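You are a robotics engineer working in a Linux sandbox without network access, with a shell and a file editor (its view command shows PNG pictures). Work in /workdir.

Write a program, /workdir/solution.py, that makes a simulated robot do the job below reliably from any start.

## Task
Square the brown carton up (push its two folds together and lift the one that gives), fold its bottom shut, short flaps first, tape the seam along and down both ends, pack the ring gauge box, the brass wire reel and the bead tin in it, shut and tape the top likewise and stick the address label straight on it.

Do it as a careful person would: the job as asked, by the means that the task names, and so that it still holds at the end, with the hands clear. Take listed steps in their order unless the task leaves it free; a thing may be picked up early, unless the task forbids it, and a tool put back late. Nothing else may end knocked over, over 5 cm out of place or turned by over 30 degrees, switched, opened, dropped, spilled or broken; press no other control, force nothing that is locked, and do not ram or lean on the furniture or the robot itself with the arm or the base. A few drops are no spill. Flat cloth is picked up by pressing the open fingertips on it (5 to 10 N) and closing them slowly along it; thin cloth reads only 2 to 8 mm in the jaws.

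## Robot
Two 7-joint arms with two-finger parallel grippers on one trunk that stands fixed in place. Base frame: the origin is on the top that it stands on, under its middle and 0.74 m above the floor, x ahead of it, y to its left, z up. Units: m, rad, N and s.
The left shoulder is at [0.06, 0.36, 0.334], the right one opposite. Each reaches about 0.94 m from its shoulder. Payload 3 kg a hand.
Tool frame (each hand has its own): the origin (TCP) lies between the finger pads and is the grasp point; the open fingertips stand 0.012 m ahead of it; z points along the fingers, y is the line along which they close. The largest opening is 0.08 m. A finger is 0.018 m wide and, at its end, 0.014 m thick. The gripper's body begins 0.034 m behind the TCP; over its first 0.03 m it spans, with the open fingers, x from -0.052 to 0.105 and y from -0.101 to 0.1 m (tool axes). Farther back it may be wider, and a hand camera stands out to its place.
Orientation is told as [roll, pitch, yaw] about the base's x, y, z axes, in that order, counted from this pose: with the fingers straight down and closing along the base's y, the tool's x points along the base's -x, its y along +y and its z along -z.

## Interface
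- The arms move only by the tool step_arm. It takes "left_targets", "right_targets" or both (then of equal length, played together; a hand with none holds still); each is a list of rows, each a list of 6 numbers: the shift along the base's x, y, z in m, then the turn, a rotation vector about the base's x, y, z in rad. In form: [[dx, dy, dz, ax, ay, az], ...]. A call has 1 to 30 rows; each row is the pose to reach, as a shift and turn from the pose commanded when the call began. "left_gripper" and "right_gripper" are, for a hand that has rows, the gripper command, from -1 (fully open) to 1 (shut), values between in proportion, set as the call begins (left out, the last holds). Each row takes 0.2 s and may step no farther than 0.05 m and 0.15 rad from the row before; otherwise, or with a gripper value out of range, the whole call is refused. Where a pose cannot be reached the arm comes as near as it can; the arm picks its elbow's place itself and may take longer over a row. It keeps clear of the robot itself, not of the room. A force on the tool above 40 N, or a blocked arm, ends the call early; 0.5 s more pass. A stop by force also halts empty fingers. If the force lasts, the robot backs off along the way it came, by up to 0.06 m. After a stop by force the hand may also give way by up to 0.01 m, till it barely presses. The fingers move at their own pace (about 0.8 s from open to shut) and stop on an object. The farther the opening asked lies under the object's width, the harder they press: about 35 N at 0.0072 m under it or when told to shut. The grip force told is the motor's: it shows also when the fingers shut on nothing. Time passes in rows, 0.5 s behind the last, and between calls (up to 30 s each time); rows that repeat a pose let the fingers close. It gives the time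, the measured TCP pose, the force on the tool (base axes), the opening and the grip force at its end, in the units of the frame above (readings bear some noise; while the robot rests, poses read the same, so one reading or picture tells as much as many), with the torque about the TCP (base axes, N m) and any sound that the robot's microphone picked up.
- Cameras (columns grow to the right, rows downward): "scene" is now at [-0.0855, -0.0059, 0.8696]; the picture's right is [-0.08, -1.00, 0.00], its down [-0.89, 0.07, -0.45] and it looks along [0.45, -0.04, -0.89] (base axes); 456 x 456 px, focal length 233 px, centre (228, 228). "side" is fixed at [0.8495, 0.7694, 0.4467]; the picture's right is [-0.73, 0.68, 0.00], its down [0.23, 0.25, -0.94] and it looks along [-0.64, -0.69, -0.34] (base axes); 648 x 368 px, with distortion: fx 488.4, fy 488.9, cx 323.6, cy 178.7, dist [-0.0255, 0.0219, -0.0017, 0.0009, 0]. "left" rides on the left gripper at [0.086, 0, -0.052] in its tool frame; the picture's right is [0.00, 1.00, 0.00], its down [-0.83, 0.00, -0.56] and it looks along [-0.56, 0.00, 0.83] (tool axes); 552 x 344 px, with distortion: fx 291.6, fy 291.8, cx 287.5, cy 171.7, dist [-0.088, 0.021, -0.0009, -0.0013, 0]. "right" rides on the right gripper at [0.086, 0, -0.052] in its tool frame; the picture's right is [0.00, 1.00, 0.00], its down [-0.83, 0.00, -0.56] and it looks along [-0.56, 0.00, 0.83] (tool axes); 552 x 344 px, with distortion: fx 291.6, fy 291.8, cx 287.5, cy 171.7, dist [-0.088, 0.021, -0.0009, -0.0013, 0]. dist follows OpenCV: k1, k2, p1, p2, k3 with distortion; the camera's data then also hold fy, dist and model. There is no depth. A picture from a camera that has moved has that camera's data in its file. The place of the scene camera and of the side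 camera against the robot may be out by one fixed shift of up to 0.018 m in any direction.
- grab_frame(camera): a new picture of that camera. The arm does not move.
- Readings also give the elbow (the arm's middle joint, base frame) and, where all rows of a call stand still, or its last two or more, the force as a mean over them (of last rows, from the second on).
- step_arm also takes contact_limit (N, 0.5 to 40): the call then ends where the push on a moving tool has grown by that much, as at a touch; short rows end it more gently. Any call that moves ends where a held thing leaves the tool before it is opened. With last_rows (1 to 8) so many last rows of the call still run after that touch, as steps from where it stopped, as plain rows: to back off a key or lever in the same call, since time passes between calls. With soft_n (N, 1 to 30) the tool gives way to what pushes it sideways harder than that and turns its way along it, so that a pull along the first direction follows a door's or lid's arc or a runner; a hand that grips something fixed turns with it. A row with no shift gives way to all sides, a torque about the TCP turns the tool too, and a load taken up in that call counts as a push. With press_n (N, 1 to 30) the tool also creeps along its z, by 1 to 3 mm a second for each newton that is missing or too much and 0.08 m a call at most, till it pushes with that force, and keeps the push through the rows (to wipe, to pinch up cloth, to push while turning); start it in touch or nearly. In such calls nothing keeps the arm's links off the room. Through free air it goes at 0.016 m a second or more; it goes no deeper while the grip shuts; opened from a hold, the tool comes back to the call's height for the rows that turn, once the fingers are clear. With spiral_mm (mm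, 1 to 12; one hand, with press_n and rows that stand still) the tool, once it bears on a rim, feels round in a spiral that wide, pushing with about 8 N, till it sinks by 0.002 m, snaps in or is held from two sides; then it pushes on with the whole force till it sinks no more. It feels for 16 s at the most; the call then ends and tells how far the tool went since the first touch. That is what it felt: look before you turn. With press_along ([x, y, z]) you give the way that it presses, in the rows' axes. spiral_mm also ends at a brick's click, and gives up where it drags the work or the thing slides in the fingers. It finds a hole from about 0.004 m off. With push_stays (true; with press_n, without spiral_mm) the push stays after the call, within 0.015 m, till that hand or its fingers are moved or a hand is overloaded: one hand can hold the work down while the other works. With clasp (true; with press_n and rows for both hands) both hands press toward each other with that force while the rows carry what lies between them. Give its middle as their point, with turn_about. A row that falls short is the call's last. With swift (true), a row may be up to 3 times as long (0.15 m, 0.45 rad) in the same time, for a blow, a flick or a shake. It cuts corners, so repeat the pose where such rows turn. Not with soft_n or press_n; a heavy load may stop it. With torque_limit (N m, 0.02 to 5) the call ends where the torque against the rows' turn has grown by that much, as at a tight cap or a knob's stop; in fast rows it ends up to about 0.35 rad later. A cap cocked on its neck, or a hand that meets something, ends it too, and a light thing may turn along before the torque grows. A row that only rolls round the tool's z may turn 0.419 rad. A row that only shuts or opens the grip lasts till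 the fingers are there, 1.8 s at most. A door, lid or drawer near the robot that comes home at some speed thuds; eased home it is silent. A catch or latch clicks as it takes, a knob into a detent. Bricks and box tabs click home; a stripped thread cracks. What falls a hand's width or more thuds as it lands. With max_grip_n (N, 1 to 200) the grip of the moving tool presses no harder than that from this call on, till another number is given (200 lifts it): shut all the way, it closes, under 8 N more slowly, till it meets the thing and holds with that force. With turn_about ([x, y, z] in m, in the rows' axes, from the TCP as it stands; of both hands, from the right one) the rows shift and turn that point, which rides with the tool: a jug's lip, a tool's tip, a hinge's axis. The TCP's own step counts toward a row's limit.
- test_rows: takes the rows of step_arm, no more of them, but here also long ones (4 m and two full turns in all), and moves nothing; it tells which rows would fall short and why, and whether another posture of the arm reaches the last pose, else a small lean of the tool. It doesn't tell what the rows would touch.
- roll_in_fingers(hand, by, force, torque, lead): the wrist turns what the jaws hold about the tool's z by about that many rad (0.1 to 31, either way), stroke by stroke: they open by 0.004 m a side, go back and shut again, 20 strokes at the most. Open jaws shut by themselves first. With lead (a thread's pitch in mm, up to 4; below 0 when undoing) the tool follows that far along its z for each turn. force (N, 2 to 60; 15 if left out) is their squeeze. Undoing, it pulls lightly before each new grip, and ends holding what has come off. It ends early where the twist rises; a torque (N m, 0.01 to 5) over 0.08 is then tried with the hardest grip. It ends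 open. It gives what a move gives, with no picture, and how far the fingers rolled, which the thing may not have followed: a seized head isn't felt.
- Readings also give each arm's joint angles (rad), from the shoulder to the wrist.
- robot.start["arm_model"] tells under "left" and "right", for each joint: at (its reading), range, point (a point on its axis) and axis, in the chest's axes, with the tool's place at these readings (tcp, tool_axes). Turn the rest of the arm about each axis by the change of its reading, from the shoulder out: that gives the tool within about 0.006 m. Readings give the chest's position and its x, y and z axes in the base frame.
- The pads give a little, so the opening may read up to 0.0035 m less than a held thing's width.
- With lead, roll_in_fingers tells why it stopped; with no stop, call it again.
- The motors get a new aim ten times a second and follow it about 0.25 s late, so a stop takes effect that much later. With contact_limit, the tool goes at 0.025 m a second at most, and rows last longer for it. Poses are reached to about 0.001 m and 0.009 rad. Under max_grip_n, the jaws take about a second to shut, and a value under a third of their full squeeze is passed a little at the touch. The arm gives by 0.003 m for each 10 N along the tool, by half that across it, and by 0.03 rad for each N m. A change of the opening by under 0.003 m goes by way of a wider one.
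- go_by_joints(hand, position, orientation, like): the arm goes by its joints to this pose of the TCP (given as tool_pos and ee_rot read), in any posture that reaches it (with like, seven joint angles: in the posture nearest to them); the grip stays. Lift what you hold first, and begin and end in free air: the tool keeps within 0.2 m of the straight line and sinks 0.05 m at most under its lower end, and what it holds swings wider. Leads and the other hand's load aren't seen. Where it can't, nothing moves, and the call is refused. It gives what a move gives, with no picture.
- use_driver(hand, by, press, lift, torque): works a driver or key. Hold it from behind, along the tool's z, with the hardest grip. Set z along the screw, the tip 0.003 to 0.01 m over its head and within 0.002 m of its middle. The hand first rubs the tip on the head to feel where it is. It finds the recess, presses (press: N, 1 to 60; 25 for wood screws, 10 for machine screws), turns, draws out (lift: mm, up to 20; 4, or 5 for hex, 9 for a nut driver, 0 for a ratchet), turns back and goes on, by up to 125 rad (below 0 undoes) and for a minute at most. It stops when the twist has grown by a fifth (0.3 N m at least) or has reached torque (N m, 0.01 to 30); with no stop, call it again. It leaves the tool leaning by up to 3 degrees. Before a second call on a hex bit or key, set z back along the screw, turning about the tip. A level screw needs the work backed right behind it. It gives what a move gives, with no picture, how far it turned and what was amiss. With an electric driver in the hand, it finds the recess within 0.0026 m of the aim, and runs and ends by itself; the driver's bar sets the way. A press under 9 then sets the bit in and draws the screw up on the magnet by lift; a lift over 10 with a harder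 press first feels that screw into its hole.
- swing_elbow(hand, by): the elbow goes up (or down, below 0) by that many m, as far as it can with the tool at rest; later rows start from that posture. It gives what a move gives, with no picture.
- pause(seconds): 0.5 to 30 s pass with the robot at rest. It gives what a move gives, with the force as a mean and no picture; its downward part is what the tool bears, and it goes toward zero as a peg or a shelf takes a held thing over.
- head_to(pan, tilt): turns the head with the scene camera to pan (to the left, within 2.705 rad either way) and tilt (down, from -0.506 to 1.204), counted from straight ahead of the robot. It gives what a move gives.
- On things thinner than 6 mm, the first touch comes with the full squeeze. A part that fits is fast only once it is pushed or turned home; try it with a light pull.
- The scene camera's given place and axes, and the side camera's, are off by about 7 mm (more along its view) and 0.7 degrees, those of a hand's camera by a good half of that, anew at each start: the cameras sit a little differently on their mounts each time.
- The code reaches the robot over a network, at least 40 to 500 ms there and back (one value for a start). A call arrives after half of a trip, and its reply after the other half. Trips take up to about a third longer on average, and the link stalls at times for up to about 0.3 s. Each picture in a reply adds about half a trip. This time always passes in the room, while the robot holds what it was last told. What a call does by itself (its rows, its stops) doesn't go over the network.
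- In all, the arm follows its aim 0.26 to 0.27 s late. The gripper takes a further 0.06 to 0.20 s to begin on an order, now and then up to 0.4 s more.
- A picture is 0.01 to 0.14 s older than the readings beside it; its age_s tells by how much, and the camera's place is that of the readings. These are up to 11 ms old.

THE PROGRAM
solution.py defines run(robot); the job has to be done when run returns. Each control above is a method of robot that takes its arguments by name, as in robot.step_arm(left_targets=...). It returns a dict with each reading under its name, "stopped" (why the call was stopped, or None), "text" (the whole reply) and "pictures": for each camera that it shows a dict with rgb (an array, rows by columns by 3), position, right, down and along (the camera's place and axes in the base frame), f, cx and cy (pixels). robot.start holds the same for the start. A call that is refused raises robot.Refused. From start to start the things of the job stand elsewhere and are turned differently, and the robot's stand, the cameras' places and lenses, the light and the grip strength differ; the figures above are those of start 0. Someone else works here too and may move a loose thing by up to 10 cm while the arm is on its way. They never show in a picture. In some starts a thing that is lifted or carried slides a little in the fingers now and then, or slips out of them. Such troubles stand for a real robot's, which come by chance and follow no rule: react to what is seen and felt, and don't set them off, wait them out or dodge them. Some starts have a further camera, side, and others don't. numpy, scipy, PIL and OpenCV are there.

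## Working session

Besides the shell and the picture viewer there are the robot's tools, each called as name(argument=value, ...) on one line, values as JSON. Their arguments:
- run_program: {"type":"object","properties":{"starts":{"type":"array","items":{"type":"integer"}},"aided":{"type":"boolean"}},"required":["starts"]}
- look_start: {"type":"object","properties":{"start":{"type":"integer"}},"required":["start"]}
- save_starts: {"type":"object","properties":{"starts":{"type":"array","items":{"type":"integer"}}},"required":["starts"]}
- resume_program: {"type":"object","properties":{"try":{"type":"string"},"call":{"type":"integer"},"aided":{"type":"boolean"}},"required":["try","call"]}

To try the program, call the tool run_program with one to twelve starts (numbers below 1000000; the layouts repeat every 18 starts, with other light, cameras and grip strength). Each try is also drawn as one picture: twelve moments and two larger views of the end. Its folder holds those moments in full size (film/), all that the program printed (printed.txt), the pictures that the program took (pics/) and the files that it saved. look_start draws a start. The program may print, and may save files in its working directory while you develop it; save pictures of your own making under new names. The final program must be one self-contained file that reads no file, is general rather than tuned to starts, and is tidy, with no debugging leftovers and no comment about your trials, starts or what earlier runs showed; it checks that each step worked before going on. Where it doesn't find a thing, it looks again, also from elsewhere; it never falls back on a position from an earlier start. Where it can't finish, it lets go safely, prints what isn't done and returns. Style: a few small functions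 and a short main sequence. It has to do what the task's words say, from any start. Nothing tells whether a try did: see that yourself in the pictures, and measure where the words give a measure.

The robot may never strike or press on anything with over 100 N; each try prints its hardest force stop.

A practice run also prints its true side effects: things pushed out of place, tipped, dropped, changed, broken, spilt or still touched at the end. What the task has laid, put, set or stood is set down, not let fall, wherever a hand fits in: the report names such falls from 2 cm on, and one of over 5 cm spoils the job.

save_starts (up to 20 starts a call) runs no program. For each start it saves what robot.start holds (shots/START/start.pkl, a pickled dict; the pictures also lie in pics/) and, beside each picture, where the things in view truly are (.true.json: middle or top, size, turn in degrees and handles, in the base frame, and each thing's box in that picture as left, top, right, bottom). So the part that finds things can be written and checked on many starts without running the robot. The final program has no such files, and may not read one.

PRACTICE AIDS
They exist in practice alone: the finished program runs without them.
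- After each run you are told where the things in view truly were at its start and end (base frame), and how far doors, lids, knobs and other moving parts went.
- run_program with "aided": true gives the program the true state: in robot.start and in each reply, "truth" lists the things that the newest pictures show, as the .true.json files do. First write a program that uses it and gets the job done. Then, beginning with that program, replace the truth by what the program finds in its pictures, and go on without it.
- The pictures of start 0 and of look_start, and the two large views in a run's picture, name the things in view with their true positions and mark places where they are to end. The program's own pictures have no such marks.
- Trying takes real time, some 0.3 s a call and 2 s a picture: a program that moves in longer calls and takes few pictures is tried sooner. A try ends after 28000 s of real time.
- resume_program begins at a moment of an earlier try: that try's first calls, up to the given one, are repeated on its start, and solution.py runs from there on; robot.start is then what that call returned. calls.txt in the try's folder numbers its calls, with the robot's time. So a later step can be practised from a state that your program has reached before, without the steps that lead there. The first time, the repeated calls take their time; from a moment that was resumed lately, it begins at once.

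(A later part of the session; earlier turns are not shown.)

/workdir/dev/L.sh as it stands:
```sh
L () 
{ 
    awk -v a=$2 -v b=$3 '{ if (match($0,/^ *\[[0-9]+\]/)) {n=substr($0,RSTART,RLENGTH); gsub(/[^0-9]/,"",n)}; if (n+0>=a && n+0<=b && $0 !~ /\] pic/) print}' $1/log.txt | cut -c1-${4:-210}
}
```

run_program(starts=[56,60,63,65,67,70,71,73], aided=true)

```text
start 56: the program ran to its end; ended at 782 s after 313 calls; force stops 0; side effects: none; picture: runs/044_start56/film.png
truly, at the start (base frame, m): brown carton middle [0.254, 0.135, 0.002], turned 90.0 degrees; ring gauge box middle [0.299, -0.213, 0.019], turned -76.0 degrees; brown carton inside top [0.299, 0.135, 0.079], turned 90.0 degrees; brass wire reel middle [0.206, -0.193, 0.017], turned -76.0 degrees; bead tin middle [0.227, -0.276, 0.018], turned -76.0 degrees; address label middle [0.08, -0.13, 0.075], turned 90.0 degrees; brown carton front bottom flap middle [0.343, 0.135, 0.002], turned to 0.0 degrees (shut 90.0, open 0.0); brown carton left bottom flap middle [0.339, 0.105, 0.008], turned to 0.0 degrees (shut 90.0, open 0.0); brown carton back bottom flap middle [0.343, 0.285, 0.011], turned to 0.0 degrees (shut 90.0, open 0.0)
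truly, at the end (base frame, m): brown carton middle [0.237, 0.153, 0.052], turned 80.0 degrees; address label middle [0.279, 0.133, 0.105], turned -11.0 degrees; brown carton right top flap middle [0.326, 0.21, 0.099], turned to 90.0 degrees (shut 90.0, open 0.0); brown carton right wall middle [0.331, 0.248, 0.052], turned to 87.6 degrees (shut 90.0, open 0.0); brown carton back top flap middle [0.352, 0.139, 0.103], turned to 90.0 degrees (shut 90.0, open 0.0); brown carton back wall middle [0.39, 0.133, 0.052], turned to 92.4 degrees (shut 90.0, open 0.0); brown carton front top flap middle [0.275, 0.146, 0.103], turned to 90.3 degrees (shut 90.0, open 0.0); brown carton left top flap middle [0.3, 0.075, 0.099], turned to 90.0 degrees (shut 90.0, open 0.0); picking tray middle [0.255, -0.224, 0.006], turned -76.0 degrees
truly, parts that move: brown carton front bottom flap turns from 90 (shut) to 0 (open) degrees: 0 at the start, -1.5 to 90.3 on the way, 90 at the end; brown carton left bottom flap turns from 90 (shut) to 0 (open) degrees: 0 at the start, 0 to 91.8 on the way, 89.7 at the end; brown carton back bottom flap turns from 90 (shut) to 0 (open) degrees: 0 at the start, 0 to 90.3 on the way, 90 at the end; brown carton back wall turns from 90 (shut) to 0 (open) degrees: 178 at the start, 45 to 178 on the way, 92.4 at the end; brown carton back top flap turns from 90 (shut) to 0 (open) degrees: 0 at the start, -128.7 to 90.3 on the way, 90 at the end; brown carton left wall turns from 90 (shut) to 0 (open) degrees: 2 at the start, 2 to 135 on the way, 87.6 at the end; brown carton front top flap turns from 90 (shut) to 0 (open) degrees: 0 at the start, -2.4 to 90.3 on the way, 90.3 at the end; brown carton left top flap turns from 90 (shut) to 0 (open) degrees: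 0 at the start, 0 to 90.4 on the way, 90 at the end
survey@0 square_up@5 shut_bottom@40 turn_over@113 pack@149 shut_top@203 stick_label@277 == end at call 311
   [313] final backb=90 backt=90 backW=92 frontb=90 frontt=90 leftt=90 rightt=90 rightW=88 box[0.325,0.136,0.019]/-11/0 tin[0.35,0.131,0.048]/33/0 reel[0.295,0.141,0.047]/64/0 label[0.279,0.133,0.105]/-11/0 tin/33 ([0.237, 0.153, 0.052], 80.0, 90) ([0.313, 0.14, 0.008], 80.0)

start 60: the program ran to its end; ended at 860 s after 336 calls; force stops 0; side effects: none; picture: runs/044_start60/film.png
truly, at the start (base frame, m): ring gauge box middle [0.271, -0.22, 0.019], turned -117.0 degrees; brown carton inside top [0.332, 0.178, 0.079], turned 94.0 degrees; brass wire reel middle [0.215, -0.144, 0.017], turned -117.0 degrees; bead tin middle [0.176, -0.22, 0.018], turned -117.0 degrees; address label middle [0.044, -0.146, 0.075], turned 91.0 degrees; brown carton back bottom flap middle [0.364, 0.33, 0.011], turned to 0.0 degrees (shut 90.0, open 0.0); brown carton front bottom flap middle [0.376, 0.181, 0.002], turned to 0.0 degrees (shut 90.0, open 0.0); brown carton left bottom flap middle [0.374, 0.151, 0.008], turned to 0.0 degrees (shut 90.0, open 0.0); brown carton back wall middle [0.276, 0.324, 0.011], turned to 178.0 degrees (shut 90.0, open 0.0); brown carton left wall middle [0.289, 0.144, 0.008], turned to 2.0 degrees (shut 90.0, open 0.0); brown carton back top flap middle [0.187, 0.317, 0.011], turned to 0.0 degrees (shut 90.0, open 0.0)
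truly, at the end (base frame, m): brown carton middle [0.234, 0.151, 0.052], turned 79.0 degrees; address label middle [0.275, 0.129, 0.105], turned -12.0 degrees; brown carton right top flap middle [0.325, 0.206, 0.099], turned to 90.0 degrees (shut 90.0, open 0.0); brown carton right wall middle [0.331, 0.244, 0.052], turned to 87.6 degrees (shut 90.0, open 0.0); brown carton back top flap middle [0.348, 0.134, 0.103], turned to 89.9 degrees (shut 90.0, open 0.0); brown carton back wall middle [0.386, 0.127, 0.052], turned to 92.4 degrees (shut 90.0, open 0.0); brown carton front top flap middle [0.271, 0.143, 0.103], turned to 90.3 degrees (shut 90.0, open 0.0); brown carton left top flap middle [0.295, 0.072, 0.099], turned to 90.0 degrees (shut 90.0, open 0.0); picking tray middle [0.231, -0.199, 0.006], turned -117.0 degrees
truly, parts that move: brown carton back bottom flap turns from 90 (shut) to 0 (open) degrees: 0 at the start, 0 to 90.3 on the way, 90 at the end; brown carton front bottom flap turns from 90 (shut) to 0 (open) degrees: 0 at the start, -2.8 to 90.3 on the way, 90 at the end; brown carton left bottom flap turns from 90 (shut) to 0 (open) degrees: 0 at the start, 0 to 91.2 on the way, 89.7 at the end; brown carton back wall turns from 90 (shut) to 0 (open) degrees: 178 at the start, 45 to 178 on the way, 92.4 at the end; brown carton left wall turns from 90 (shut) to 0 (open) degrees: 2 at the start, 2 to 135 on the way, 87.6 at the end; brown carton back top flap turns from 90 (shut) to 0 (open) degrees: 0 at the start, -126.9 to 90.3 on the way, 89.9 at the end; brown carton front top flap turns from 90 (shut) to 0 (open) degrees: 0 at the start, -2.4 to 90.3 on the way, 90.3 at the end; brown carton left top flap turns from 90 (shut) to 0 (open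) degrees: 0 at the start, 0 to 90.8 on the way, 90 at the end
survey@0 square_up@5 shut_bottom@40 turn_over@113 pack@149 !! [162] pack: a move was stopped in row 7 (right hand): the held thing left the tool; the commanded pose is now the measured one
shut_top@222 stick_label@299 == end at call 333
   [335] final backb=90 backt=90 backW=92 frontb=90 frontt=90 leftt=90 rightt=90 rightW=88 box[0.325,0.131,0.019]/-10/0 tin[0.346,0.127,0.048]/21/0 reel[0.296,0.137,0.047]/-10/0 label[0.275,0.129,0.105]/-12/0 tin/21 ([0.234, 0.151, 0.052], 79.0, 90) ([0.309, 0.136, 0.008], 79.0)

start 63: the program ran to its end; ended at 826 s after 318 calls; force stops 0; side effects: none; picture: runs/044_start63/film.png
truly, at the start (base frame, m): brown carton middle [0.299, 0.159, 0.002], turned 104.0 degrees; ring gauge box middle [0.231, -0.128, 0.019], turned 85.0 degrees; brown carton inside top [0.342, 0.17, 0.079], turned 104.0 degrees; brass wire reel middle [0.312, -0.177, 0.017], turned 85.0 degrees; bead tin middle [0.319, -0.091, 0.018], turned 85.0 degrees; address label middle [0.079, -0.166, 0.075], turned 108.0 degrees; brown carton back bottom flap middle [0.348, 0.326, 0.011], turned to 0.0 degrees (shut 90.0, open 0.0); brown carton right bottom flap middle [0.337, 0.354, 0.004], turned to -0.0 degrees (shut 90.0, open 0.0); brown carton front bottom flap middle [0.385, 0.181, 0.002], turned to 0.0 degrees (shut 90.0, open 0.0); brown carton left bottom flap middle [0.389, 0.151, 0.008], turned to 0.0 degrees (shut 90.0, open 0.0); picking tray middle [0.276, -0.132, 0.006], turned 85.0 degrees; brown carton back wall middle [0.262, 0.305, 0.011], turned to 178.0 degrees (shut 90.0, open 0.0)
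truly, at the end (base frame, m): brown carton middle [0.235, 0.149, 0.052], turned 80.0 degrees; address label middle [0.276, 0.122, 0.105], turned -11.0 degrees; brown carton right top flap middle [0.325, 0.206, 0.099], turned to 89.9 degrees (shut 90.0, open 0.0); brown carton right wall middle [0.33, 0.244, 0.052], turned to 87.5 degrees (shut 90.0, open 0.0); brown carton back top flap middle [0.35, 0.135, 0.103], turned to 89.9 degrees (shut 90.0, open 0.0); brown carton back wall middle [0.388, 0.129, 0.052], turned to 92.5 degrees (shut 90.0, open 0.0); brown carton front top flap middle [0.273, 0.142, 0.103], turned to 90.2 degrees (shut 90.0, open 0.0); brown carton left top flap middle [0.298, 0.071, 0.099], turned to 89.9 degrees (shut 90.0, open 0.0); red tape gun middle [0.234, 0.522, 0.029], turned -169.0 degrees; picking tray middle [0.276, -0.132, 0.006], turned 85.0 degrees
truly, parts that move: brown carton back bottom flap turns from 90 (shut) to 0 (open) degrees: 0 at the start, 0 to 90.3 on the way, 90 at the end; brown carton right bottom flap turns from 90 (shut) to 0 (open) degrees: -0 at the start, -0 to 93.1 on the way, 89.7 at the end; brown carton front bottom flap turns from 90 (shut) to 0 (open) degrees: 0 at the start, -2.2 to 90.3 on the way, 90 at the end; brown carton left bottom flap turns from 90 (shut) to 0 (open) degrees: 0 at the start, 0 to 91.8 on the way, 89.7 at the end; brown carton back wall turns from 90 (shut) to 0 (open) degrees: 178 at the start, 45 to 178 on the way, 92.5 at the end; brown carton left wall turns from 90 (shut) to 0 (open) degrees: 2 at the start, 2 to 135 on the way, 87.5 at the end; brown carton back top flap turns from 90 (shut) to 0 (open) degrees: 0 at the start, -128.9 to 90.3 on the way, 89.9 at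 the end; brown carton left top flap turns from 90 (shut) to 0 (open) degrees: 0 at the start, 0 to 90 on the way, 89.9 at the end
survey@0 square_up@5 shut_bottom@46 turn_over@119 pack@154 shut_top@208 stick_label@282 == end at call 316
   [318] final backb=90 backt=90 backW=92 frontb=90 frontt=90 leftt=90 rightb=90 rightt=90 rightW=88 box[0.332,0.13,0.019]/171/0 tin[0.357,0.127,0.048]/-180/0 reel[0.305,0.136,0.047]/-150/0 label[0.276,0.122,0.105]/-11/0 tin/-180 ([0.235, 0.149, 0.052], 80.0, 90) ([0.311, 0.136, 0.008], 80.0)

start 65: the program ran to its end; ended at 815 s after 319 calls; force stops 0; side effects: none; picture: runs/044_start65/film.png
truly, at the start (base frame, m): brown carton middle [0.156, 0.158, 0.002], turned 60.0 degrees; ring gauge box middle [0.204, -0.205, 0.019], turned 148.0 degrees; brown carton inside top [0.195, 0.136, 0.079], turned 60.0 degrees; brass wire reel middle [0.285, -0.156, 0.017], turned 148.0 degrees; bead tin middle [0.212, -0.11, 0.018], turned 148.0 degrees; address label middle [0.04, -0.133, 0.075], turned 83.0 degrees; brown carton right bottom flap middle [0.321, 0.27, 0.004], turned to -0.0 degrees (shut 90.0, open 0.0); brown carton back bottom flap middle [0.309, 0.242, 0.011], turned to 0.0 degrees (shut 90.0, open 0.0); brown carton back wall middle [0.232, 0.287, 0.011], turned to 178.0 degrees (shut 90.0, open 0.0); picking tray middle [0.228, -0.167, 0.006], turned 148.0 degrees; brown carton front bottom flap middle [0.233, 0.113, 0.002], turned to 0.0 degrees (shut 90.0, open 0.0); brown carton back top flap middle [0.156, 0.332, 0.011], turned to 0.0 degrees (shut 90.0, open 0.0); brown carton left bottom flap middle [0.214, 0.089, 0.008], turned to 0.0 degrees (shut 90.0, open 0.0)
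truly, at the end (base frame, m): brown carton middle [0.21, 0.156, 0.052], turned 80.0 degrees; address label middle [0.25, 0.131, 0.105], turned -11.0 degrees; brown carton right top flap middle [0.3, 0.213, 0.099], turned to 89.9 degrees (shut 90.0, open 0.0); brown carton right wall middle [0.305, 0.251, 0.052], turned to 87.6 degrees (shut 90.0, open 0.0); brown carton back top flap middle [0.325, 0.142, 0.103], turned to 89.9 degrees (shut 90.0, open 0.0); brown carton back wall middle [0.362, 0.135, 0.052], turned to 92.4 degrees (shut 90.0, open 0.0); brown carton front top flap middle [0.248, 0.15, 0.103], turned to 90.2 degrees (shut 90.0, open 0.0); brown carton left top flap middle [0.273, 0.078, 0.099], turned to 89.9 degrees (shut 90.0, open 0.0)
truly, parts that move: brown carton right bottom flap turns from 90 (shut) to 0 (open) degrees: -0 at the start, -0 to 92.5 on the way, 89.7 at the end; brown carton back bottom flap turns from 90 (shut) to 0 (open) degrees: 0 at the start, -0.8 to 90.3 on the way, 90 at the end; brown carton back wall turns from 90 (shut) to 0 (open) degrees: 178 at the start, 45 to 178 on the way, 92.4 at the end; brown carton front bottom flap turns from 90 (shut) to 0 (open) degrees: 0 at the start, -1.8 to 90.3 on the way, 90 at the end; brown carton back top flap turns from 90 (shut) to 0 (open) degrees: 0 at the start, -130.9 to 90.3 on the way, 89.9 at the end; brown carton left bottom flap turns from 90 (shut) to 0 (open) degrees: 0 at the start, 0 to 92.5 on the way, 89.7 at the end; brown carton left wall turns from 90 (shut) to 0 (open) degrees: 2 at the start, 2 to 135 on the way, 87.6 at the end; brown carton front top flap turns from 90 (shut) to 0 (open) degrees: 0 at the start, -2.5 to 90.3 on the way, 90.2 at the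 end
survey@0 square_up@5 shut_bottom@46 turn_over@118 pack@154 shut_top@209 stick_label@283 == end at call 317
   [319] final backb=90 backt=90 backW=92 frontt=90 leftt=90 rightb=90 rightt=90 rightW=88 box[0.296,0.14,0.019]/-12/0 tin[0.331,0.134,0.048]/-57/0 reel[0.277,0.143,0.047]/-102/0 label[0.25,0.131,0.105]/-11/0 tin/-57 ([0.21, 0.156, 0.052], 80.0, 90) ([0.286, 0.143, 0.008], 80.0)

start 67: the program ran to its end; ended at 315 s after 115 calls; force stops 0; side effects: none; picture: runs/044_start67/film.png
truly, at the start (base frame, m): brown carton middle [0.153, 0.143, 0.002], turned 96.0 degrees; ring gauge box middle [0.213, -0.097, 0.019], turned -18.0 degrees; brown carton inside top [0.197, 0.148, 0.079], turned 96.0 degrees; brass wire reel middle [0.147, -0.165, 0.017], turned -18.0 degrees; bead tin middle [0.228, -0.192, 0.018], turned -18.0 degrees; address label middle [0.008, -0.171, 0.075], turned 67.0 degrees
truly, at the end (base frame, m): brown carton middle [0.174, 0.108, 0.126], turned 116.0 degrees; ring gauge box middle [0.213, -0.097, 0.019], turned -18.0 degrees; brown carton inside top [0.105, 0.074, 0.171], turned 116.0 degrees; brass wire reel middle [0.147, -0.165, 0.017], turned -18.0 degrees; bead tin middle [0.228, -0.192, 0.018], turned -18.0 degrees; address label middle [0.008, -0.171, 0.075], turned 67.0 degrees; brown carton front bottom flap middle [0.186, 0.113, 0.212], turned to -20.3 degrees (shut 90.0, open 0.0)
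truly, parts that move: brown carton back bottom flap turns from 90 (shut) to 0 (open) degrees: 0 at the start, 0 to 91.7 on the way, 53.5 at the end; brown carton front bottom flap turns from 90 (shut) to 0 (open) degrees: 0 at the start, -47.5 to 1.4 on the way, -20.3 at the end; brown carton left bottom flap turns from 90 (shut) to 0 (open) degrees: 0 at the start, -8.1 to 0.4 on the way, -1.3 at the end; brown carton back wall turns from 90 (shut) to 0 (open) degrees: 178 at the start, 45 to 178 on the way, 102.5 at the end; brown carton left wall turns from 90 (shut) to 0 (open) degrees: 2 at the start, 2 to 135 on the way, 77.5 at the end; brown carton left top flap turns from 90 (shut) to 0 (open) degrees: 0 at the start, -0.4 to 0 on the way, -0.4 at the end; brown carton front top flap turns from 90 (shut) to 0 (open) degrees: 0 at the start, -23.1 to 14.4 on the way, -8.8 at the end; brown carton back top flap turns from 90 (shut) to 0 (open) degrees: 0 at the start, -0.5 to 3.3 on the way, 1.2 at the end
survey@0 square_up@5 shut_bottom@46 !! [65] shut_bottom: the long flaps are not held down
!! [90] shut_bottom: the long flaps are not held down
!! [105] shut_bottom: the left hand fell short
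FAILED at call 113: Trouble('gave up') require:33 <- run:84
   [115] final frontb=-20 tin/-18 ([0.174, 0.108, 0.126], 116.0, 90) ([0.105, 0.074, 0.171], 116.0)

start 70: the program ran to its end; ended at 850 s after 313 calls; force stops 0; side effects: none; picture: runs/044_start70/film.png
truly, at the start (base frame, m): brown carton middle [0.204, 0.135, 0.002], turned 90.0 degrees; ring gauge box middle [0.304, -0.124, 0.019], turned -107.0 degrees; brown carton inside top [0.249, 0.135, 0.079], turned 90.0 degrees; brass wire reel middle [0.235, -0.059, 0.017], turned -107.0 degrees; bead tin middle [0.21, -0.141, 0.018], turned -107.0 degrees; address label middle [0.03, -0.13, 0.075], turned 90.0 degrees; brown carton back bottom flap middle [0.293, 0.285, 0.011], turned to 0.0 degrees (shut 90.0, open 0.0); brown carton back wall middle [0.204, 0.285, 0.011], turned to 178.0 degrees (shut 90.0, open 0.0); brown carton front bottom flap middle [0.293, 0.135, 0.002], turned to 0.0 degrees (shut 90.0, open 0.0); brown carton left bottom flap middle [0.289, 0.105, 0.008], turned to 0.0 degrees (shut 90.0, open 0.0); brown carton left wall middle [0.204, 0.105, 0.008], turned to 2.0 degrees (shut 90.0, open 0.0)
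truly, at the end (base frame, m): brown carton middle [0.214, 0.151, 0.052], turned 80.0 degrees; address label middle [0.253, 0.123, 0.105], turned -11.0 degrees; brown carton right top flap middle [0.303, 0.208, 0.099], turned to 89.9 degrees (shut 90.0, open 0.0); brown carton right wall middle [0.308, 0.246, 0.052], turned to 87.6 degrees (shut 90.0, open 0.0); brown carton back top flap middle [0.328, 0.137, 0.103], turned to 89.9 degrees (shut 90.0, open 0.0); brown carton back wall middle [0.366, 0.13, 0.052], turned to 92.4 degrees (shut 90.0, open 0.0); brown carton front top flap middle [0.251, 0.144, 0.103], turned to 90.2 degrees (shut 90.0, open 0.0); brown carton left top flap middle [0.276, 0.073, 0.099], turned to 89.9 degrees (shut 90.0, open 0.0); brown carton back bottom flap middle [0.328, 0.137, 0.002], turned to 90.0 degrees (shut 90.0, open 0.0)
truly, parts that move: brown carton back bottom flap turns from 90 (shut) to 0 (open) degrees: 0 at the start, 0 to 90.3 on the way, 90 at the end; brown carton back wall turns from 90 (shut) to 0 (open) degrees: 178 at the start, 45 to 178 on the way, 92.4 at the end; brown carton front bottom flap turns from 90 (shut) to 0 (open) degrees: 0 at the start, -0.7 to 90.3 on the way, 90 at the end; brown carton left bottom flap turns from 90 (shut) to 0 (open) degrees: 0 at the start, 0 to 92.5 on the way, 89.7 at the end; brown carton left wall turns from 90 (shut) to 0 (open) degrees: 2 at the start, 2 to 135 on the way, 87.6 at the end; brown carton back top flap turns from 90 (shut) to 0 (open) degrees: 0 at the start, -129.9 to 90.4 on the way, 89.9 at the end; brown carton front top flap turns from 90 (shut) to 0 (open) degrees: 0 at the start, -2.2 to 90.3 on the way, 90.2 at the end; brown carton left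 top flap turns from 90 (shut) to 0 (open) degrees: 0 at the start, 0 to 90.5 on the way, 89.9 at the end
survey@0 square_up@5 shut_bottom@40 turn_over@113 pack@149 shut_top@203 stick_label@277 == end at call 311
   [313] final backb=90 backt=90 backW=92 frontt=90 leftt=90 rightt=90 rightW=88 box[0.309,0.133,0.019]/-10/0 tin[0.331,0.129,0.048]/2/0 reel[0.281,0.138,0.047]/3/0 label[0.253,0.123,0.105]/-11/0 tin/2 ([0.214, 0.151, 0.052], 80.0, 90) ([0.289, 0.138, 0.008], 80.0)

start 71: the program ran to its end; ended at 306 s after 107 calls; force stops 1, the hardest at 42 N; side effects: none; picture: runs/044_start71/film.png
truly, at the start (base frame, m): ring gauge box middle [0.249, -0.134, 0.019], turned 85.0 degrees; brown carton inside top [0.299, 0.135, 0.079], turned 90.0 degrees; brass wire reel middle [0.33, -0.184, 0.017], turned 85.0 degrees; bead tin middle [0.338, -0.098, 0.018], turned 85.0 degrees; address label middle [0.08, -0.13, 0.075], turned 90.0 degrees; brown carton back bottom flap middle [0.343, 0.285, 0.011], turned to 0.0 degrees (shut 90.0, open 0.0); brown carton right bottom flap middle [0.339, 0.315, 0.004], turned to -0.0 degrees (shut 90.0, open 0.0); brown carton front bottom flap middle [0.343, 0.135, 0.002], turned to 0.0 degrees (shut 90.0, open 0.0); brown carton left bottom flap middle [0.339, 0.105, 0.008], turned to 0.0 degrees (shut 90.0, open 0.0); brown carton back wall middle [0.254, 0.285, 0.011], turned to 178.0 degrees (shut 90.0, open 0.0); brown carton right wall middle [0.254, 0.315, 0.004], turned to 2.0 degrees (shut 90.0, open 0.0); brown carton left wall middle [0.254, 0.105, 0.008], turned to 2.0 degrees (shut 90.0, open 0.0)
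truly, at the end (base frame, m): brown carton middle [0.275, 0.127, 0.127], turned 119.0 degrees; ring gauge box middle [0.249, -0.134, 0.019], turned 85.0 degrees; brown carton inside top [0.208, 0.09, 0.171], turned 119.0 degrees; brass wire reel middle [0.33, -0.184, 0.017], turned 85.0 degrees; bead tin middle [0.338, -0.098, 0.018], turned 85.0 degrees; address label middle [0.08, -0.13, 0.075], turned 90.0 degrees; brown carton front bottom flap middle [0.274, 0.126, 0.215], turned to 1.5 degrees (shut 90.0, open 0.0); brown carton right bottom flap middle [0.148, 0.205, 0.21], turned to -12.5 degrees (shut 90.0, open 0.0); brown carton right wall middle [0.15, 0.197, 0.126], turned to 78.1 degrees (shut 90.0, open 0.0); brown carton front top flap middle [0.275, 0.127, 0.038], turned to 0.6 degrees (shut 90.0, open 0.0); brown carton left bottom flap middle [0.253, 0.01, 0.211], turned to 0.2 degrees (shut 90.0, open 0.0); picking tray middle [0.294, -0.138, 0.006], turned 85.0 degrees; brown carton back bottom flap middle [0.15, 0.093, 0.206], turned to 40.5 degrees (shut 90.0, open 0.0)
truly, parts that move: brown carton back bottom flap turns from 90 (shut) to 0 (open) degrees: 0 at the start, 0 to 73.5 on the way, 40.5 at the end; brown carton right bottom flap turns from 90 (shut) to 0 (open) degrees: -0 at the start, -22.3 to -0 on the way, -12.5 at the end; brown carton front bottom flap turns from 90 (shut) to 0 (open) degrees: 0 at the start, -5.1 to 1.5 on the way, 1.5 at the end; brown carton left bottom flap turns from 90 (shut) to 0 (open) degrees: 0 at the start, 0 to 0.3 on the way, 0.2 at the end; brown carton back wall turns from 90 (shut) to 0 (open) degrees: 178 at the start, 45 to 178 on the way, 101.9 at the end; brown carton right wall turns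 from 90 (shut) to 0 (open) degrees: 2 at the start, 2 to 135 on the way, 78.1 at the end; brown carton left wall turns from 90 (shut) to 0 (open) degrees: 2 at the start, 2 to 135 on the way, 78.1 at the end; brown carton back top flap turns from 90 (shut) to 0 (open) degrees: 0 at the start, 0 to 7.7 on the way, 5.5 at the end
survey@0 square_up@5 shut_bottom@40 !! [56] shut_bottom: a move was stopped in row 7 (right hand): the force on the tool passed its limit at 42 N (the readings are from after the stop); the commanded pose is now th
!! [78] shut_bottom: the right hand fell short
!! [98] shut_bottom: the right hand fell short
FAILED at call 105: Trouble('gave up') require:33 <- run:84
   [107] final backb=40 frontb=2 frontt=1 leftb=0 rightb=-12 rightW=78 tin/85 ([0.275, 0.127, 0.127], 119.0, 90) ([0.208, 0.09, 0.171], 119.0)

start 73: the program ran to its end; ended at 302 s after 119 calls; force stops 0; side effects: none; picture: runs/044_start73/film.png
truly, at the start (base frame, m): brown carton middle [0.254, 0.135, 0.002], turned 90.0 degrees; ring gauge box middle [0.325, -0.152, 0.019], turned -4.0 degrees; brown carton inside top [0.299, 0.135, 0.079], turned 90.0 degrees; brass wire reel middle [0.277, -0.234, 0.017], turned -4.0 degrees; bead tin middle [0.363, -0.24, 0.018], turned -4.0 degrees; address label middle [0.08, -0.13, 0.075], turned 90.0 degrees; brown carton front bottom flap middle [0.343, 0.135, 0.002], turned to 0.0 degrees (shut 90.0, open 0.0); brown carton left bottom flap middle [0.339, 0.105, 0.008], turned to 0.0 degrees (shut 90.0, open 0.0); brown carton back bottom flap middle [0.343, 0.285, 0.011], turned to 0.0 degrees (shut 90.0, open 0.0); brown carton left wall middle [0.254, 0.105, 0.008], turned to 2.0 degrees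 (shut 90.0, open 0.0); brown carton back wall middle [0.254, 0.285, 0.011], turned to 178.0 degrees (shut 90.0, open 0.0); brown carton left top flap middle [0.169, 0.105, 0.008], turned to 0.0 degrees (shut 90.0, open 0.0); brown carton front top flap middle [0.165, 0.135, 0.002], turned to 0.0 degrees (shut 90.0, open 0.0)
truly, at the end (base frame, m): brown carton middle [0.372, 0.107, 0.127], turned 79.0 degrees; ring gauge box middle [0.325, -0.152, 0.019], turned -4.0 degrees; brown carton inside top [0.297, 0.122, 0.171], turned 79.0 degrees; brass wire reel middle [0.277, -0.234, 0.017], turned -4.0 degrees; bead tin middle [0.363, -0.24, 0.018], turned -4.0 degrees; address label middle [0.08, -0.13, 0.075], turned 90.0 degrees; brown carton right bottom flap middle [0.309, 0.192, 0.174], turned to 88.7 degrees (shut 90.0, open 0.0); brown carton right wall middle [0.318, 0.229, 0.127], turned to 87.7 degrees (shut 90.0, open 0.0); brown carton front bottom flap middle [0.342, 0.113, 0.2], turned to 52.9 degrees (shut 90.0, open 0.0); brown carton back bottom flap middle [0.252, 0.136, 0.2], turned to 52.7 degrees (shut 90.0, open 0.0); brown carton right top flap middle [0.318, 0.229, 0.042], turned to -0.0 degrees (shut 90.0, open 0.0); brown carton left bottom flap middle [0.285, 0.057, 0.174], turned to 88.7 degrees (shut 90.0, open 0.0); brown carton back wall middle [0.223, 0.142, 0.127], turned to 92.3 degrees (shut 90.0, open 0.0); picking tray middle [0.322, -0.197, 0.006], turned -4.0 degrees; brown carton front top flap middle [0.372, 0.107, 0.038], turned to 0.5 degrees (shut 90.0, open 0.0); red tape gun middle [0.311, 0.572, 0.029], turned -157.0 degrees
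truly, parts that move: brown carton front bottom flap turns from 90 (shut) to 0 (open) degrees: 0 at the start, -2.1 to 90.3 on the way, 52.9 at the end; brown carton left bottom flap turns from 90 (shut) to 0 (open) degrees: 0 at the start, 0 to 93.1 on the way, 88.7 at the end; brown carton back bottom flap turns from 90 (shut) to 0 (open) degrees: 0 at the start, 0 to 90.3 on the way, 52.7 at the end; brown carton left wall turns from 90 (shut) to 0 (open) degrees: 2 at the start, 2 to 135 on the way, 87.7 at the end; brown carton back wall turns from 90 (shut) to 0 (open) degrees: 178 at the start, 45 to 178 on the way, 92.3 at the end; brown carton left top flap turns from 90 (shut) to 0 (open) degrees: 0 at the start, 0 to 0 on the way, 0 at the end; brown carton front top flap turns from 90 (shut) to 0 (open) degrees: 0 at the start, 0 to 4.6 on the way, 0.5 at the end; brown carton back top flap turns from 90 (shut) to 0 (open) degrees: 0 at the start, -0.7 to 3.5 on the way, 1.6 at the end
survey@0 square_up@5 shut_bottom@41 !! [74] shut_bottom: a move was stopped in row 10 (left hand): the held thing left the tool; the commanded pose is now the measured one
!! [90] shut_bottom: the right hand fell short
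!! [108] shut_bottom: the right hand fell short
FAILED at call 117: Trouble('gave up') require:33 <- run:84
   [119] final backb=53 backW=92 frontb=53 frontt=0 leftb=89 rightb=89 rightt=-0 rightW=88 tin/-4 ([0.372, 0.107, 0.127], 79.0, 90) ([0.297, 0.122, 0.171], 79.0)
```

```bash
cd /workdir/runs; . ../dev/L.sh; L 044_start67 38 55 170 | cut -c1-200; echo; L 044_start71 32 50 170
```

```text
[38] st9 L p=[0.4807 0.3984 0.3296] F=[-0.2 0.0 0.3] T=[-0.0 -0.0 0.0] o=0.0 q=[-0.0 -0.4 -0.1 2.5 -0.0 1.1 -0.1]  
   [39] open_fully backb=0 backW=88 frontb=-0 frontt=0 leftb=0 leftt=0 leftW=92 rightb=0 rightt=0 rightW=92 tin/-18 ([0.264, 0.136, 0.002], 85.0, 0) ([0.308, 0.132, 0.079
-- stand_up
[40] st29 R p=[0.3186 0.1429 0.2583] F=[0.1 0.4 -0.6] T=[0.1 -0.0 0.0] o=0.0031 q=[1.2 0.0 -0.1 2.4 0.3 0.4 -0.5]  
[41] st8 R p=[0.3188 0.1423 0.2535] F=[0.8 0.4 0.0] T=[0.0 0.0 -0.0] o=0.0032 q=[1.2 0.0 -0.1 2.4 0.3 0.3 -0.5] stopped in row 4 (right hand): changed by as much as was a
   [42] stand_up backb=0 backW=91 frontb=0 frontt=0 leftb=0 leftt=0 leftW=89 rightb=0 rightt=1 rightW=89 tin/-18 ([0.313, 0.119, 0.129], 78.0, 90) ([0.239, 0.137, 0.174],
[43] st5 R p=[0.3188 0.1423 0.2535] F=[-1.2 -0.2 -0.2] T=[0.0 0.0 -0.0] o=0.03 q=[1.2 0.0 -0.1 2.4 0.3 0.3 -0.5]  
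[44] st2 R p=[0.3139 0.1198 0.3097] F=[1.0 0.5 -0.4] T=[0.0 0.0 0.0] o=0.03 q=[1.1 -0.1 -0.1 2.4 0.2 0.5 -0.5]  
[45] st14 L p=[0.4813 0.3604 0.3307] F=[-0.3 0.6 0.7] T=[-0.0 0.0 -0.0] o=0.0798 q=[0.0 -0.4 -0.0 2.5 -0.0 1.1 -0.0]  
[45] st14 R p=[0.4799 -0.3597 0.3275] F=[0.7 0.1 0.5] T=[-0.0 -0.0 -0.0] o=0.08 q=[0.4 -0.4 -0.4 2.5 -0.2 1.1 0.1]  
[46] go0 R p=[0.4798 -0.3599 0.33] F=[0.1 0.7 0.2] T=[0.0 0.0 0.0] o=0.08 q=[-0.1 -0.4 0.0 2.5 0.0 1.0 -0.0]  
== shut_bottom
-- look_at_carton
[47] st11 L p=[0.3879 0.247 0.3532] F=[-0.2 -0.4 0.1] T=[0.0 -0.0 0.1] o=0.0798 q=[0.1 0.0 -0.0 2.1 0.4 2.1 -0.2]  
[47] st11 R p=[0.3484 -0.0038 0.3611] F=[0.7 0.3 0.7] T=[0.0 -0.0 0.0] o=0.08 q=[0.3 0.0 0.2 2.1 0.8 1.7 0.1]  
   fit recognise  [0.2347, 0.1313, 0.0] yaw -12.1 shear 1.2 score 0.58
   fit recognise  [0.2347, 0.1315, 0.0] yaw -12.1 shear 1.4 score 0.48
   fit recognise  [0.235, 0.1347, 0.0] yaw -12.2 shear 3.9 score 0.59
   fit recognise  [0.2065, 0.1288, 0.0] yaw -35.3 shear 6.7 score 0.37
   fit recognise  [0.2381, 0.1311, 0.0] yaw -10.9 shear 0.2 score 0.35
   [50] look_at_carton backb=0 backW=91 frontb=0 frontt=0 leftb=0 leftt=0 leftW=89 rightb=0 rightt=1 rightW=89 tin/-18 ([0.31, 0.114, 0.127], 78.0, 90) ([0.235, 0.13, 0.1
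-- fold_long_flaps
[51] st30 L p=[0.4087 0.1978 0.3427] F=[0.8 0.3 0.4] T=[0.0 -0.0 -0.0] o=0.0499 q=[0.2 -0.1 0.2 2.1 0.2 1.7 -2.6]  
[51] st30 R p=[0.2237 0.1213 0.3045] F=[-0.4 0.2 -0.4] T=[0.0 0.0 0.0] o=0.08 q=[0.5 -0.1 0.8 2.3 0.2 1.0 1.2]  
[52] st4 L p=[0.3969 0.1681 0.3266] F=[1.4 0.0 0.0] T=[-0.0 -0.0 -0.0] o=0.0499 q=[0.2 -0.1 0.2 2.2 0.1 1.6 -3.0]  
[52] st4 R p=[0.2029 0.1431 0.2855] F=[0.2 0.6 -0.5] T=[0.0 0.0 0.0] o=0.08 q=[0.5 -0.0 0.9 2.2 -0.1 0.9 1.6]  
[53] go0 L p=[0.396 0.1693 0.3262] F=[0.6 0.2 0.4] T=[-0.0 -0.0 -0.0] o=0.0499 q=[-1.1 0.9 1.8 2.2 -0.5 1.8 -2.3]  
[54] st13 L p=[0.3383 0.1671 0.247] F=[-0.6 0.1 0.2] T=[0.0 0.0 -0.0] o=0.0499 q=[-1.2 1.0 1.8 2.4 -0.5 1.6 -2.2]  
[54] st13 R p=[0.2 0.1398 0.2771] F=[-0.1 -1.1 -0.3] T=[0.0 -0.0 0.0] o=0.08 q=[0.5 -0.0 0.9 2.2 -0.1 0.9 1.6]  
[55] st17 L p=[0.2774 0.1828 0.2126] F=[-0.9 0.4 0.1] T=[-0.0 0.0 -0.0] o=0.0499 q=[-1.3 1.0 1.8 2.7 -0.6 1.5 -2.1]  

[32] st8 L p=[0.4803 0.4012 0.3254] F=[0.2 -0.9 0.5] T=[-0.0 -0.0 0.0] o=0.0001 q=[-0.0 -0.4 -0.1 2.5 -0.0 1.0 -0.1]  
   [33] open_fully backb=0 backW=88 frontb=0 frontt=0 leftb=0 leftt=0 leftW=92 rightb=0 rightt=0 rightW=92 tin/85 ([0.324, 0.138, 0.002], 84.0, 0) ([0.368, 0.133, 0.079],
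-- stand_up
[34] st29 R p=[0.3912 0.1444 0.2577] F=[0.5 1.4 -1.3] T=[0.1 -0.0 -0.0] o=0.0031 q=[1.2 0.1 -0.2 2.2 0.4 0.4 -0.7]  
[35] st7 R p=[0.39 0.1452 0.2519] F=[0.1 -0.6 -0.2] T=[0.1 -0.1 -0.0] o=0.0031 q=[1.2 0.1 -0.2 2.2 0.4 0.4 -0.7] stopped in row 5 (right hand): changed by as much as was 
   [36] stand_up backb=0 backW=91 frontb=0 frontt=0 leftb=0 leftt=0 leftW=89 rightb=0 rightt=0 rightW=89 tin/85 ([0.385, 0.12, 0.13], 78.0, 90) ([0.31, 0.138, 0.175], 78.
[37] st5 R p=[0.3901 0.1451 0.2519] F=[0.9 0.8 -0.3] T=[0.0 -0.0 0.0] o=0.0301 q=[1.2 0.1 -0.2 2.2 0.4 0.4 -0.7]  
[38] st2 R p=[0.3853 0.121 0.3044] F=[-1.1 0.0 -0.3] T=[-0.0 0.0 0.0] o=0.0301 q=[1.2 -0.0 -0.2 2.3 0.3 0.5 -0.6]  
[39] st14 L p=[0.4802 0.3599 0.3299] F=[-0.1 0.6 0.0] T=[0.0 0.0 -0.0] o=0.0797 q=[0.0 -0.4 -0.0 2.5 -0.0 1.0 0.0]  
[39] st14 R p=[0.4796 -0.3561 0.3321] F=[-0.2 0.8 0.1] T=[0.0 -0.0 -0.0] o=0.0799 q=[0.5 -0.4 -0.4 2.5 -0.2 1.1 0.2]  
[40] go0 R p=[0.48 -0.3599 0.3297] F=[0.3 0.1 0.3] T=[0.0 0.0 -0.0] o=0.0799 q=[-0.1 -0.4 0.1 2.5 0.0 1.0 -0.0]  
== shut_bottom
-- look_at_carton
[41] st11 L p=[0.4615 0.2478 0.3538] F=[-0.1 -0.4 0.4] T=[0.0 0.0 0.0] o=0.0797 q=[0.1 0.2 -0.0 1.8 0.4 2.2 -0.2]  
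[41] st11 R p=[0.4212 -0.0059 0.3633] F=[0.7 -0.3 -0.8] T=[-0.0 -0.0 0.0] o=0.0799 q=[0.2 0.2 0.3 1.9 0.7 1.7 0.1]  
   fit recognise  [0.3052, 0.1349, 0.0] yaw -12.0 shear -1.5 score 0.54
   fit recognise  [0.3055, 0.1362, 0.0] yaw -11.8 shear -1.0 score 0.46
   fit recognise  [0.3058, 0.1405, 0.0] yaw -11.9 shear 2.3 score 0.56
   fit recognise  [0.3117, 0.142, 0.0] yaw -10.1 shear 3.5 score 0.39
   fit recognise  [0.3101, 0.1395, 0.0] yaw -11.6 shear 1.6 score 0.33
   [44] look_at_carton backb=0 backW=91 frontb=0 frontt=0 leftb=0 leftt=0 leftW=89 rightb=0 rightt=0 rightW=89 tin/85 ([0.384, 0.118, 0.127], 78.0, 90) ([0.309, 0.134, 0.
-- fold_long_flaps
[45] st30 L p=[0.4802 0.2026 0.3419] F=[0.7 0.4 -0.1] T=[-0.0 -0.0 0.1] o=0.0497 q=[-0.1 0.1 0.4 1.9 0.1 1.8 -2.6]  
[45] st30 R p=[0.293 0.1277 0.3014] F=[0.2 -0.1 0.1] T=[-0.0 0.0 -0.0] o=0.0799 q=[0.5 0.0 0.6 2.2 0.1 1.0 1.2]  
[46] st4 L p=[0.4665 0.1742 0.3276] F=[0.1 0.3 0.3] T=[0.0 -0.0 -0.0] o=0.0497 q=[-0.1 0.1 0.4 2.0 0.1 1.7 -3.0]  
[46] st4 R p=[0.2731 0.1469 0.2873] F=[0.2 0.5 0.5] T=[0.0 -0.0 -0.0] o=0.0799 q=[0.6 0.1 0.6 2.1 -0.2 0.9 1.5]  
[47] go0 L p=[0.4669 0.1756 0.3262] F=[-0.2 -0.4 -0.2] T=[0.0 0.0 0.0] o=0.0497 q=[-1.0 0.3 1.4 2.0 -0.1 1.7 -2.8]  
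[48] st13 L p=[0.4057 0.1754 0.2469] F=[-0.2 -1.4 -0.7] T=[-0.0 0.0 0.0] o=0.0497 q=[-1.2 0.2 1.7 2.3 -0.1 1.4 -2.8]  
[48] st13 R p=[0.2742 0.1482 0.2775] F=[-0.8 0.2 -0.1] T=[0.0 -0.0 0.0] o=0.0799 q=[0.6 0.1 0.6 2.1 -0.2 0.9 1.5]  
[49] st17 L p=[0.3506 0.1871 0.2124] F=[0.4 -0.8 -0.1] T=[0.0 0.0 0.0] o=0.0497 q=[-1.3 0.5 1.8 2.5 -0.2 1.3 -2.6]  
[50] st6 R p=[0.2546 0.0774 0.2763] F=[0.0 0.3 0.8] T=[0.0 0.0 0.1] o=0.0799 q=[0.9 -0.1 0.3 2.4 -0.1 0.9 1.4]  
```

```bash
cd /workdir/runs; . ../dev/L.sh; L 044_start73 66 91 250
```

```text
[66] st15 L p=[0.4794 0.3586 0.3289] F=[-0.2 0.9 0.5] T=[-0.0 0.0 0.0] o=0.0799 q=[-2.3 0.5 2.4 2.5 -0.4 1.1 0.3]  
[67] go0 L p=[0.4799 0.3598 0.3297] F=[0.2 0.5 0.6] T=[-0.0 -0.0 -0.0] o=0.0799 q=[-0.1 -0.4 0.1 2.5 0.0 1.0 -0.0]  
[68] st8 L p=[0.3105 0.5913 0.3021] F=[0.5 0.3 -0.6] T=[-0.0 0.1 -0.0] o=0.0799 q=[-0.3 -0.1 -0.3 2.3 -0.3 1.7 -0.5]  
   fit glance tape gun [0.0683, 0.5601, 0.029] yaw 10.0 shear -0.0 score 0.79
[70] st8 L p=[0.2797 0.5706 0.0828] F=[-0.8 -0.2 0.2] T=[-0.0 0.0 0.0] o=0.0799 q=[-0.3 0.1 -0.3 2.8 -0.3 0.7 -0.3]  
[72] st4 L p=[0.2561 0.5679 0.0294] F=[-0.4 0.0 0.1] T=[0.0 -0.0 -0.0] o=0.0799 q=[-0.4 0.2 -0.3 2.8 -0.3 0.5 -0.3]  
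[73] st5 L p=[0.2562 0.5679 0.0297] F=[0.0 0.5 0.0] T=[0.1 -0.0 0.1] o=0.0217 q=[-0.4 0.2 -0.3 2.8 -0.3 0.5 -0.3]  
[74] st11 L p=[0.4621 0.5302 0.1785] F=[0.4 -0.7 0.4] T=[0.0 -0.0 0.0] o=0.0002 q=[-0.2 0.1 -0.2 2.3 -0.1 1.1 -0.4] stopped in row 10 (left hand): the held thing left the tool 
!! [74] shut_bottom: a move was stopped in row 10 (left hand): the held thing left the tool; the commanded pose is now the measured one
-- let_go
[75] st5 L p=[0.4604 0.5318 0.1785] F=[0.2 0.2 0.2] T=[-0.0 0.0 -0.0] o=0.016 q=[-0.2 0.1 -0.2 2.3 -0.1 1.1 -0.4]  
[76] st10 L p=[0.4812 0.5328 0.2993] F=[1.0 0.3 -0.6] T=[-0.0 0.0 0.0] o=0.016 q=[-0.2 0.0 -0.2 2.1 -0.1 1.4 -0.4]  
[77] st5 R p=[0.2894 0.0638 0.1918] F=[-0.9 -3.5 18.4] T=[-0.2 0.1 0.0] o=0.0295 q=[0.5 -0.0 0.6 2.6 0.1 0.4 -0.4]  
[78] st8 R p=[0.2853 0.0532 0.2982] F=[0.5 0.5 -0.3] T=[0.0 0.0 0.0] o=0.032 q=[0.5 -0.3 0.5 2.5 0.3 0.8 -0.5]  
[79] st12 R p=[0.4801 -0.3599 0.3295] F=[0.6 -0.4 0.1] T=[0.0 0.0 0.0] o=0.0799 q=[-0.1 -0.4 0.1 2.5 0.0 1.0 -0.0]  
[80] st5 L p=[0.4791 0.3614 0.3312] F=[-0.5 -0.4 0.6] T=[0.0 -0.0 0.0] o=0.0801 q=[-0.0 -0.4 0.0 2.5 0.0 1.1 -0.0]  
-- look_at_carton
[81] st11 L p=[0.4612 0.25 0.3526] F=[-0.5 0.0 1.3] T=[0.0 -0.0 0.0] o=0.0801 q=[0.0 0.2 0.1 1.8 0.4 2.1 -0.2]  
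[81] st11 R p=[0.4187 -0.001 0.3638] F=[0.7 0.7 -0.1] T=[0.0 0.0 0.0] o=0.0799 q=[0.2 0.2 0.3 1.9 0.7 1.7 0.1]  
   fit recognise  [0.3215, 0.1496, 0.0] yaw -9.9 shear 8.0 score 0.28
   fit recognise  [0.3188, 0.1349, 0.0] yaw -18.9 shear -0.2 score 0.27
   fit recognise  [0.2985, 0.1286, 0.0] yaw -11.1 shear -3.4 score 0.44
   fit recognise  [0.2987, 0.1286, 0.0] yaw -11.3 shear -3.8 score 0.52
   fit recognise  [0.3024, 0.1342, 0.0] yaw -10.7 shear -0.4 score 0.35
   [84] look_at_carton backb=53 backW=92 frontb=53 frontt=0 leftb=89 leftt=0 leftW=88 rightb=89 rightt=-0 rightW=88 tin/-4 ([0.377, 0.113, 0.127], 79.0, 90) ([0.302, 0.127, 0.171], 79.0)
-- fold_long_flaps
[85] st30 L p=[0.4735 0.1931 0.3432] F=[-0.6 0.2 0.0] T=[-0.0 0.0 0.0] o=0.0498 q=[-0.1 0.1 0.5 1.9 0.1 1.8 -2.6]  
[85] st30 R p=[0.2871 0.1166 0.3017] F=[0.1 0.5 -0.3] T=[-0.0 0.0 -0.0] o=0.0799 q=[0.5 -0.0 0.6 2.2 0.1 1.0 1.2]  
[86] st4 L p=[0.4588 0.1644 0.3264] F=[-1.8 -0.6 -1.1] T=[0.0 -0.0 0.0] o=0.0498 q=[-0.1 0.0 0.5 2.0 0.1 1.6 -2.9]  
[86] st4 R p=[0.2668 0.1348 0.2864] F=[-0.9 -0.1 -0.2] T=[-0.0 -0.0 -0.0] o=0.0799 q=[0.5 0.0 0.7 2.2 -0.1 0.9 1.5]  
[87] go0 L p=[0.4594 0.1647 0.326] F=[0.2 0.1 0.0] T=[0.0 0.0 0.0] o=0.0498 q=[-1.0 0.3 1.4 2.0 -0.1 1.6 -2.8]  
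[88] st13 L p=[0.3999 0.165 0.2464] F=[0.3 -0.7 0.3] T=[-0.0 0.0 0.0] o=0.0498 q=[-1.2 0.2 1.7 2.3 -0.0 1.4 -2.8]  
[88] st13 R p=[0.2665 0.1341 0.2768] F=[0.4 -0.2 -0.3] T=[0.0 0.0 -0.0] o=0.0799 q=[0.5 0.0 0.7 2.2 -0.1 0.9 1.5]  
[89] st17 L p=[0.3414 0.1762 0.2148] F=[0.2 1.3 1.2] T=[0.0 0.0 0.0] o=0.05 q=[-1.4 0.5 1.9 2.5 -0.2 1.3 -2.6]  
[90] st6 R p=[0.2665 0.134 0.277] F=[-0.1 0.4 0.4] T=[-0.0 -0.1 0.0] o=0.0799 q=[0.5 0.0 0.7 2.2 -0.1 0.9 1.5]  right OOR: row 1 (row 1: the arm would meet the other arm; short by 0.015 m and 0.0 rad)
!! [90] shut_bottom: the right hand fell short
-- let_go
[91] st5 L p=[0.3415 0.1759 0.214] F=[-0.1 -0.4 2.7] T=[-0.0 -0.0 -0.0] o=0.0659 q=[-1.4 0.5 1.9 2.5 -0.2 1.3 -2.6]  
```

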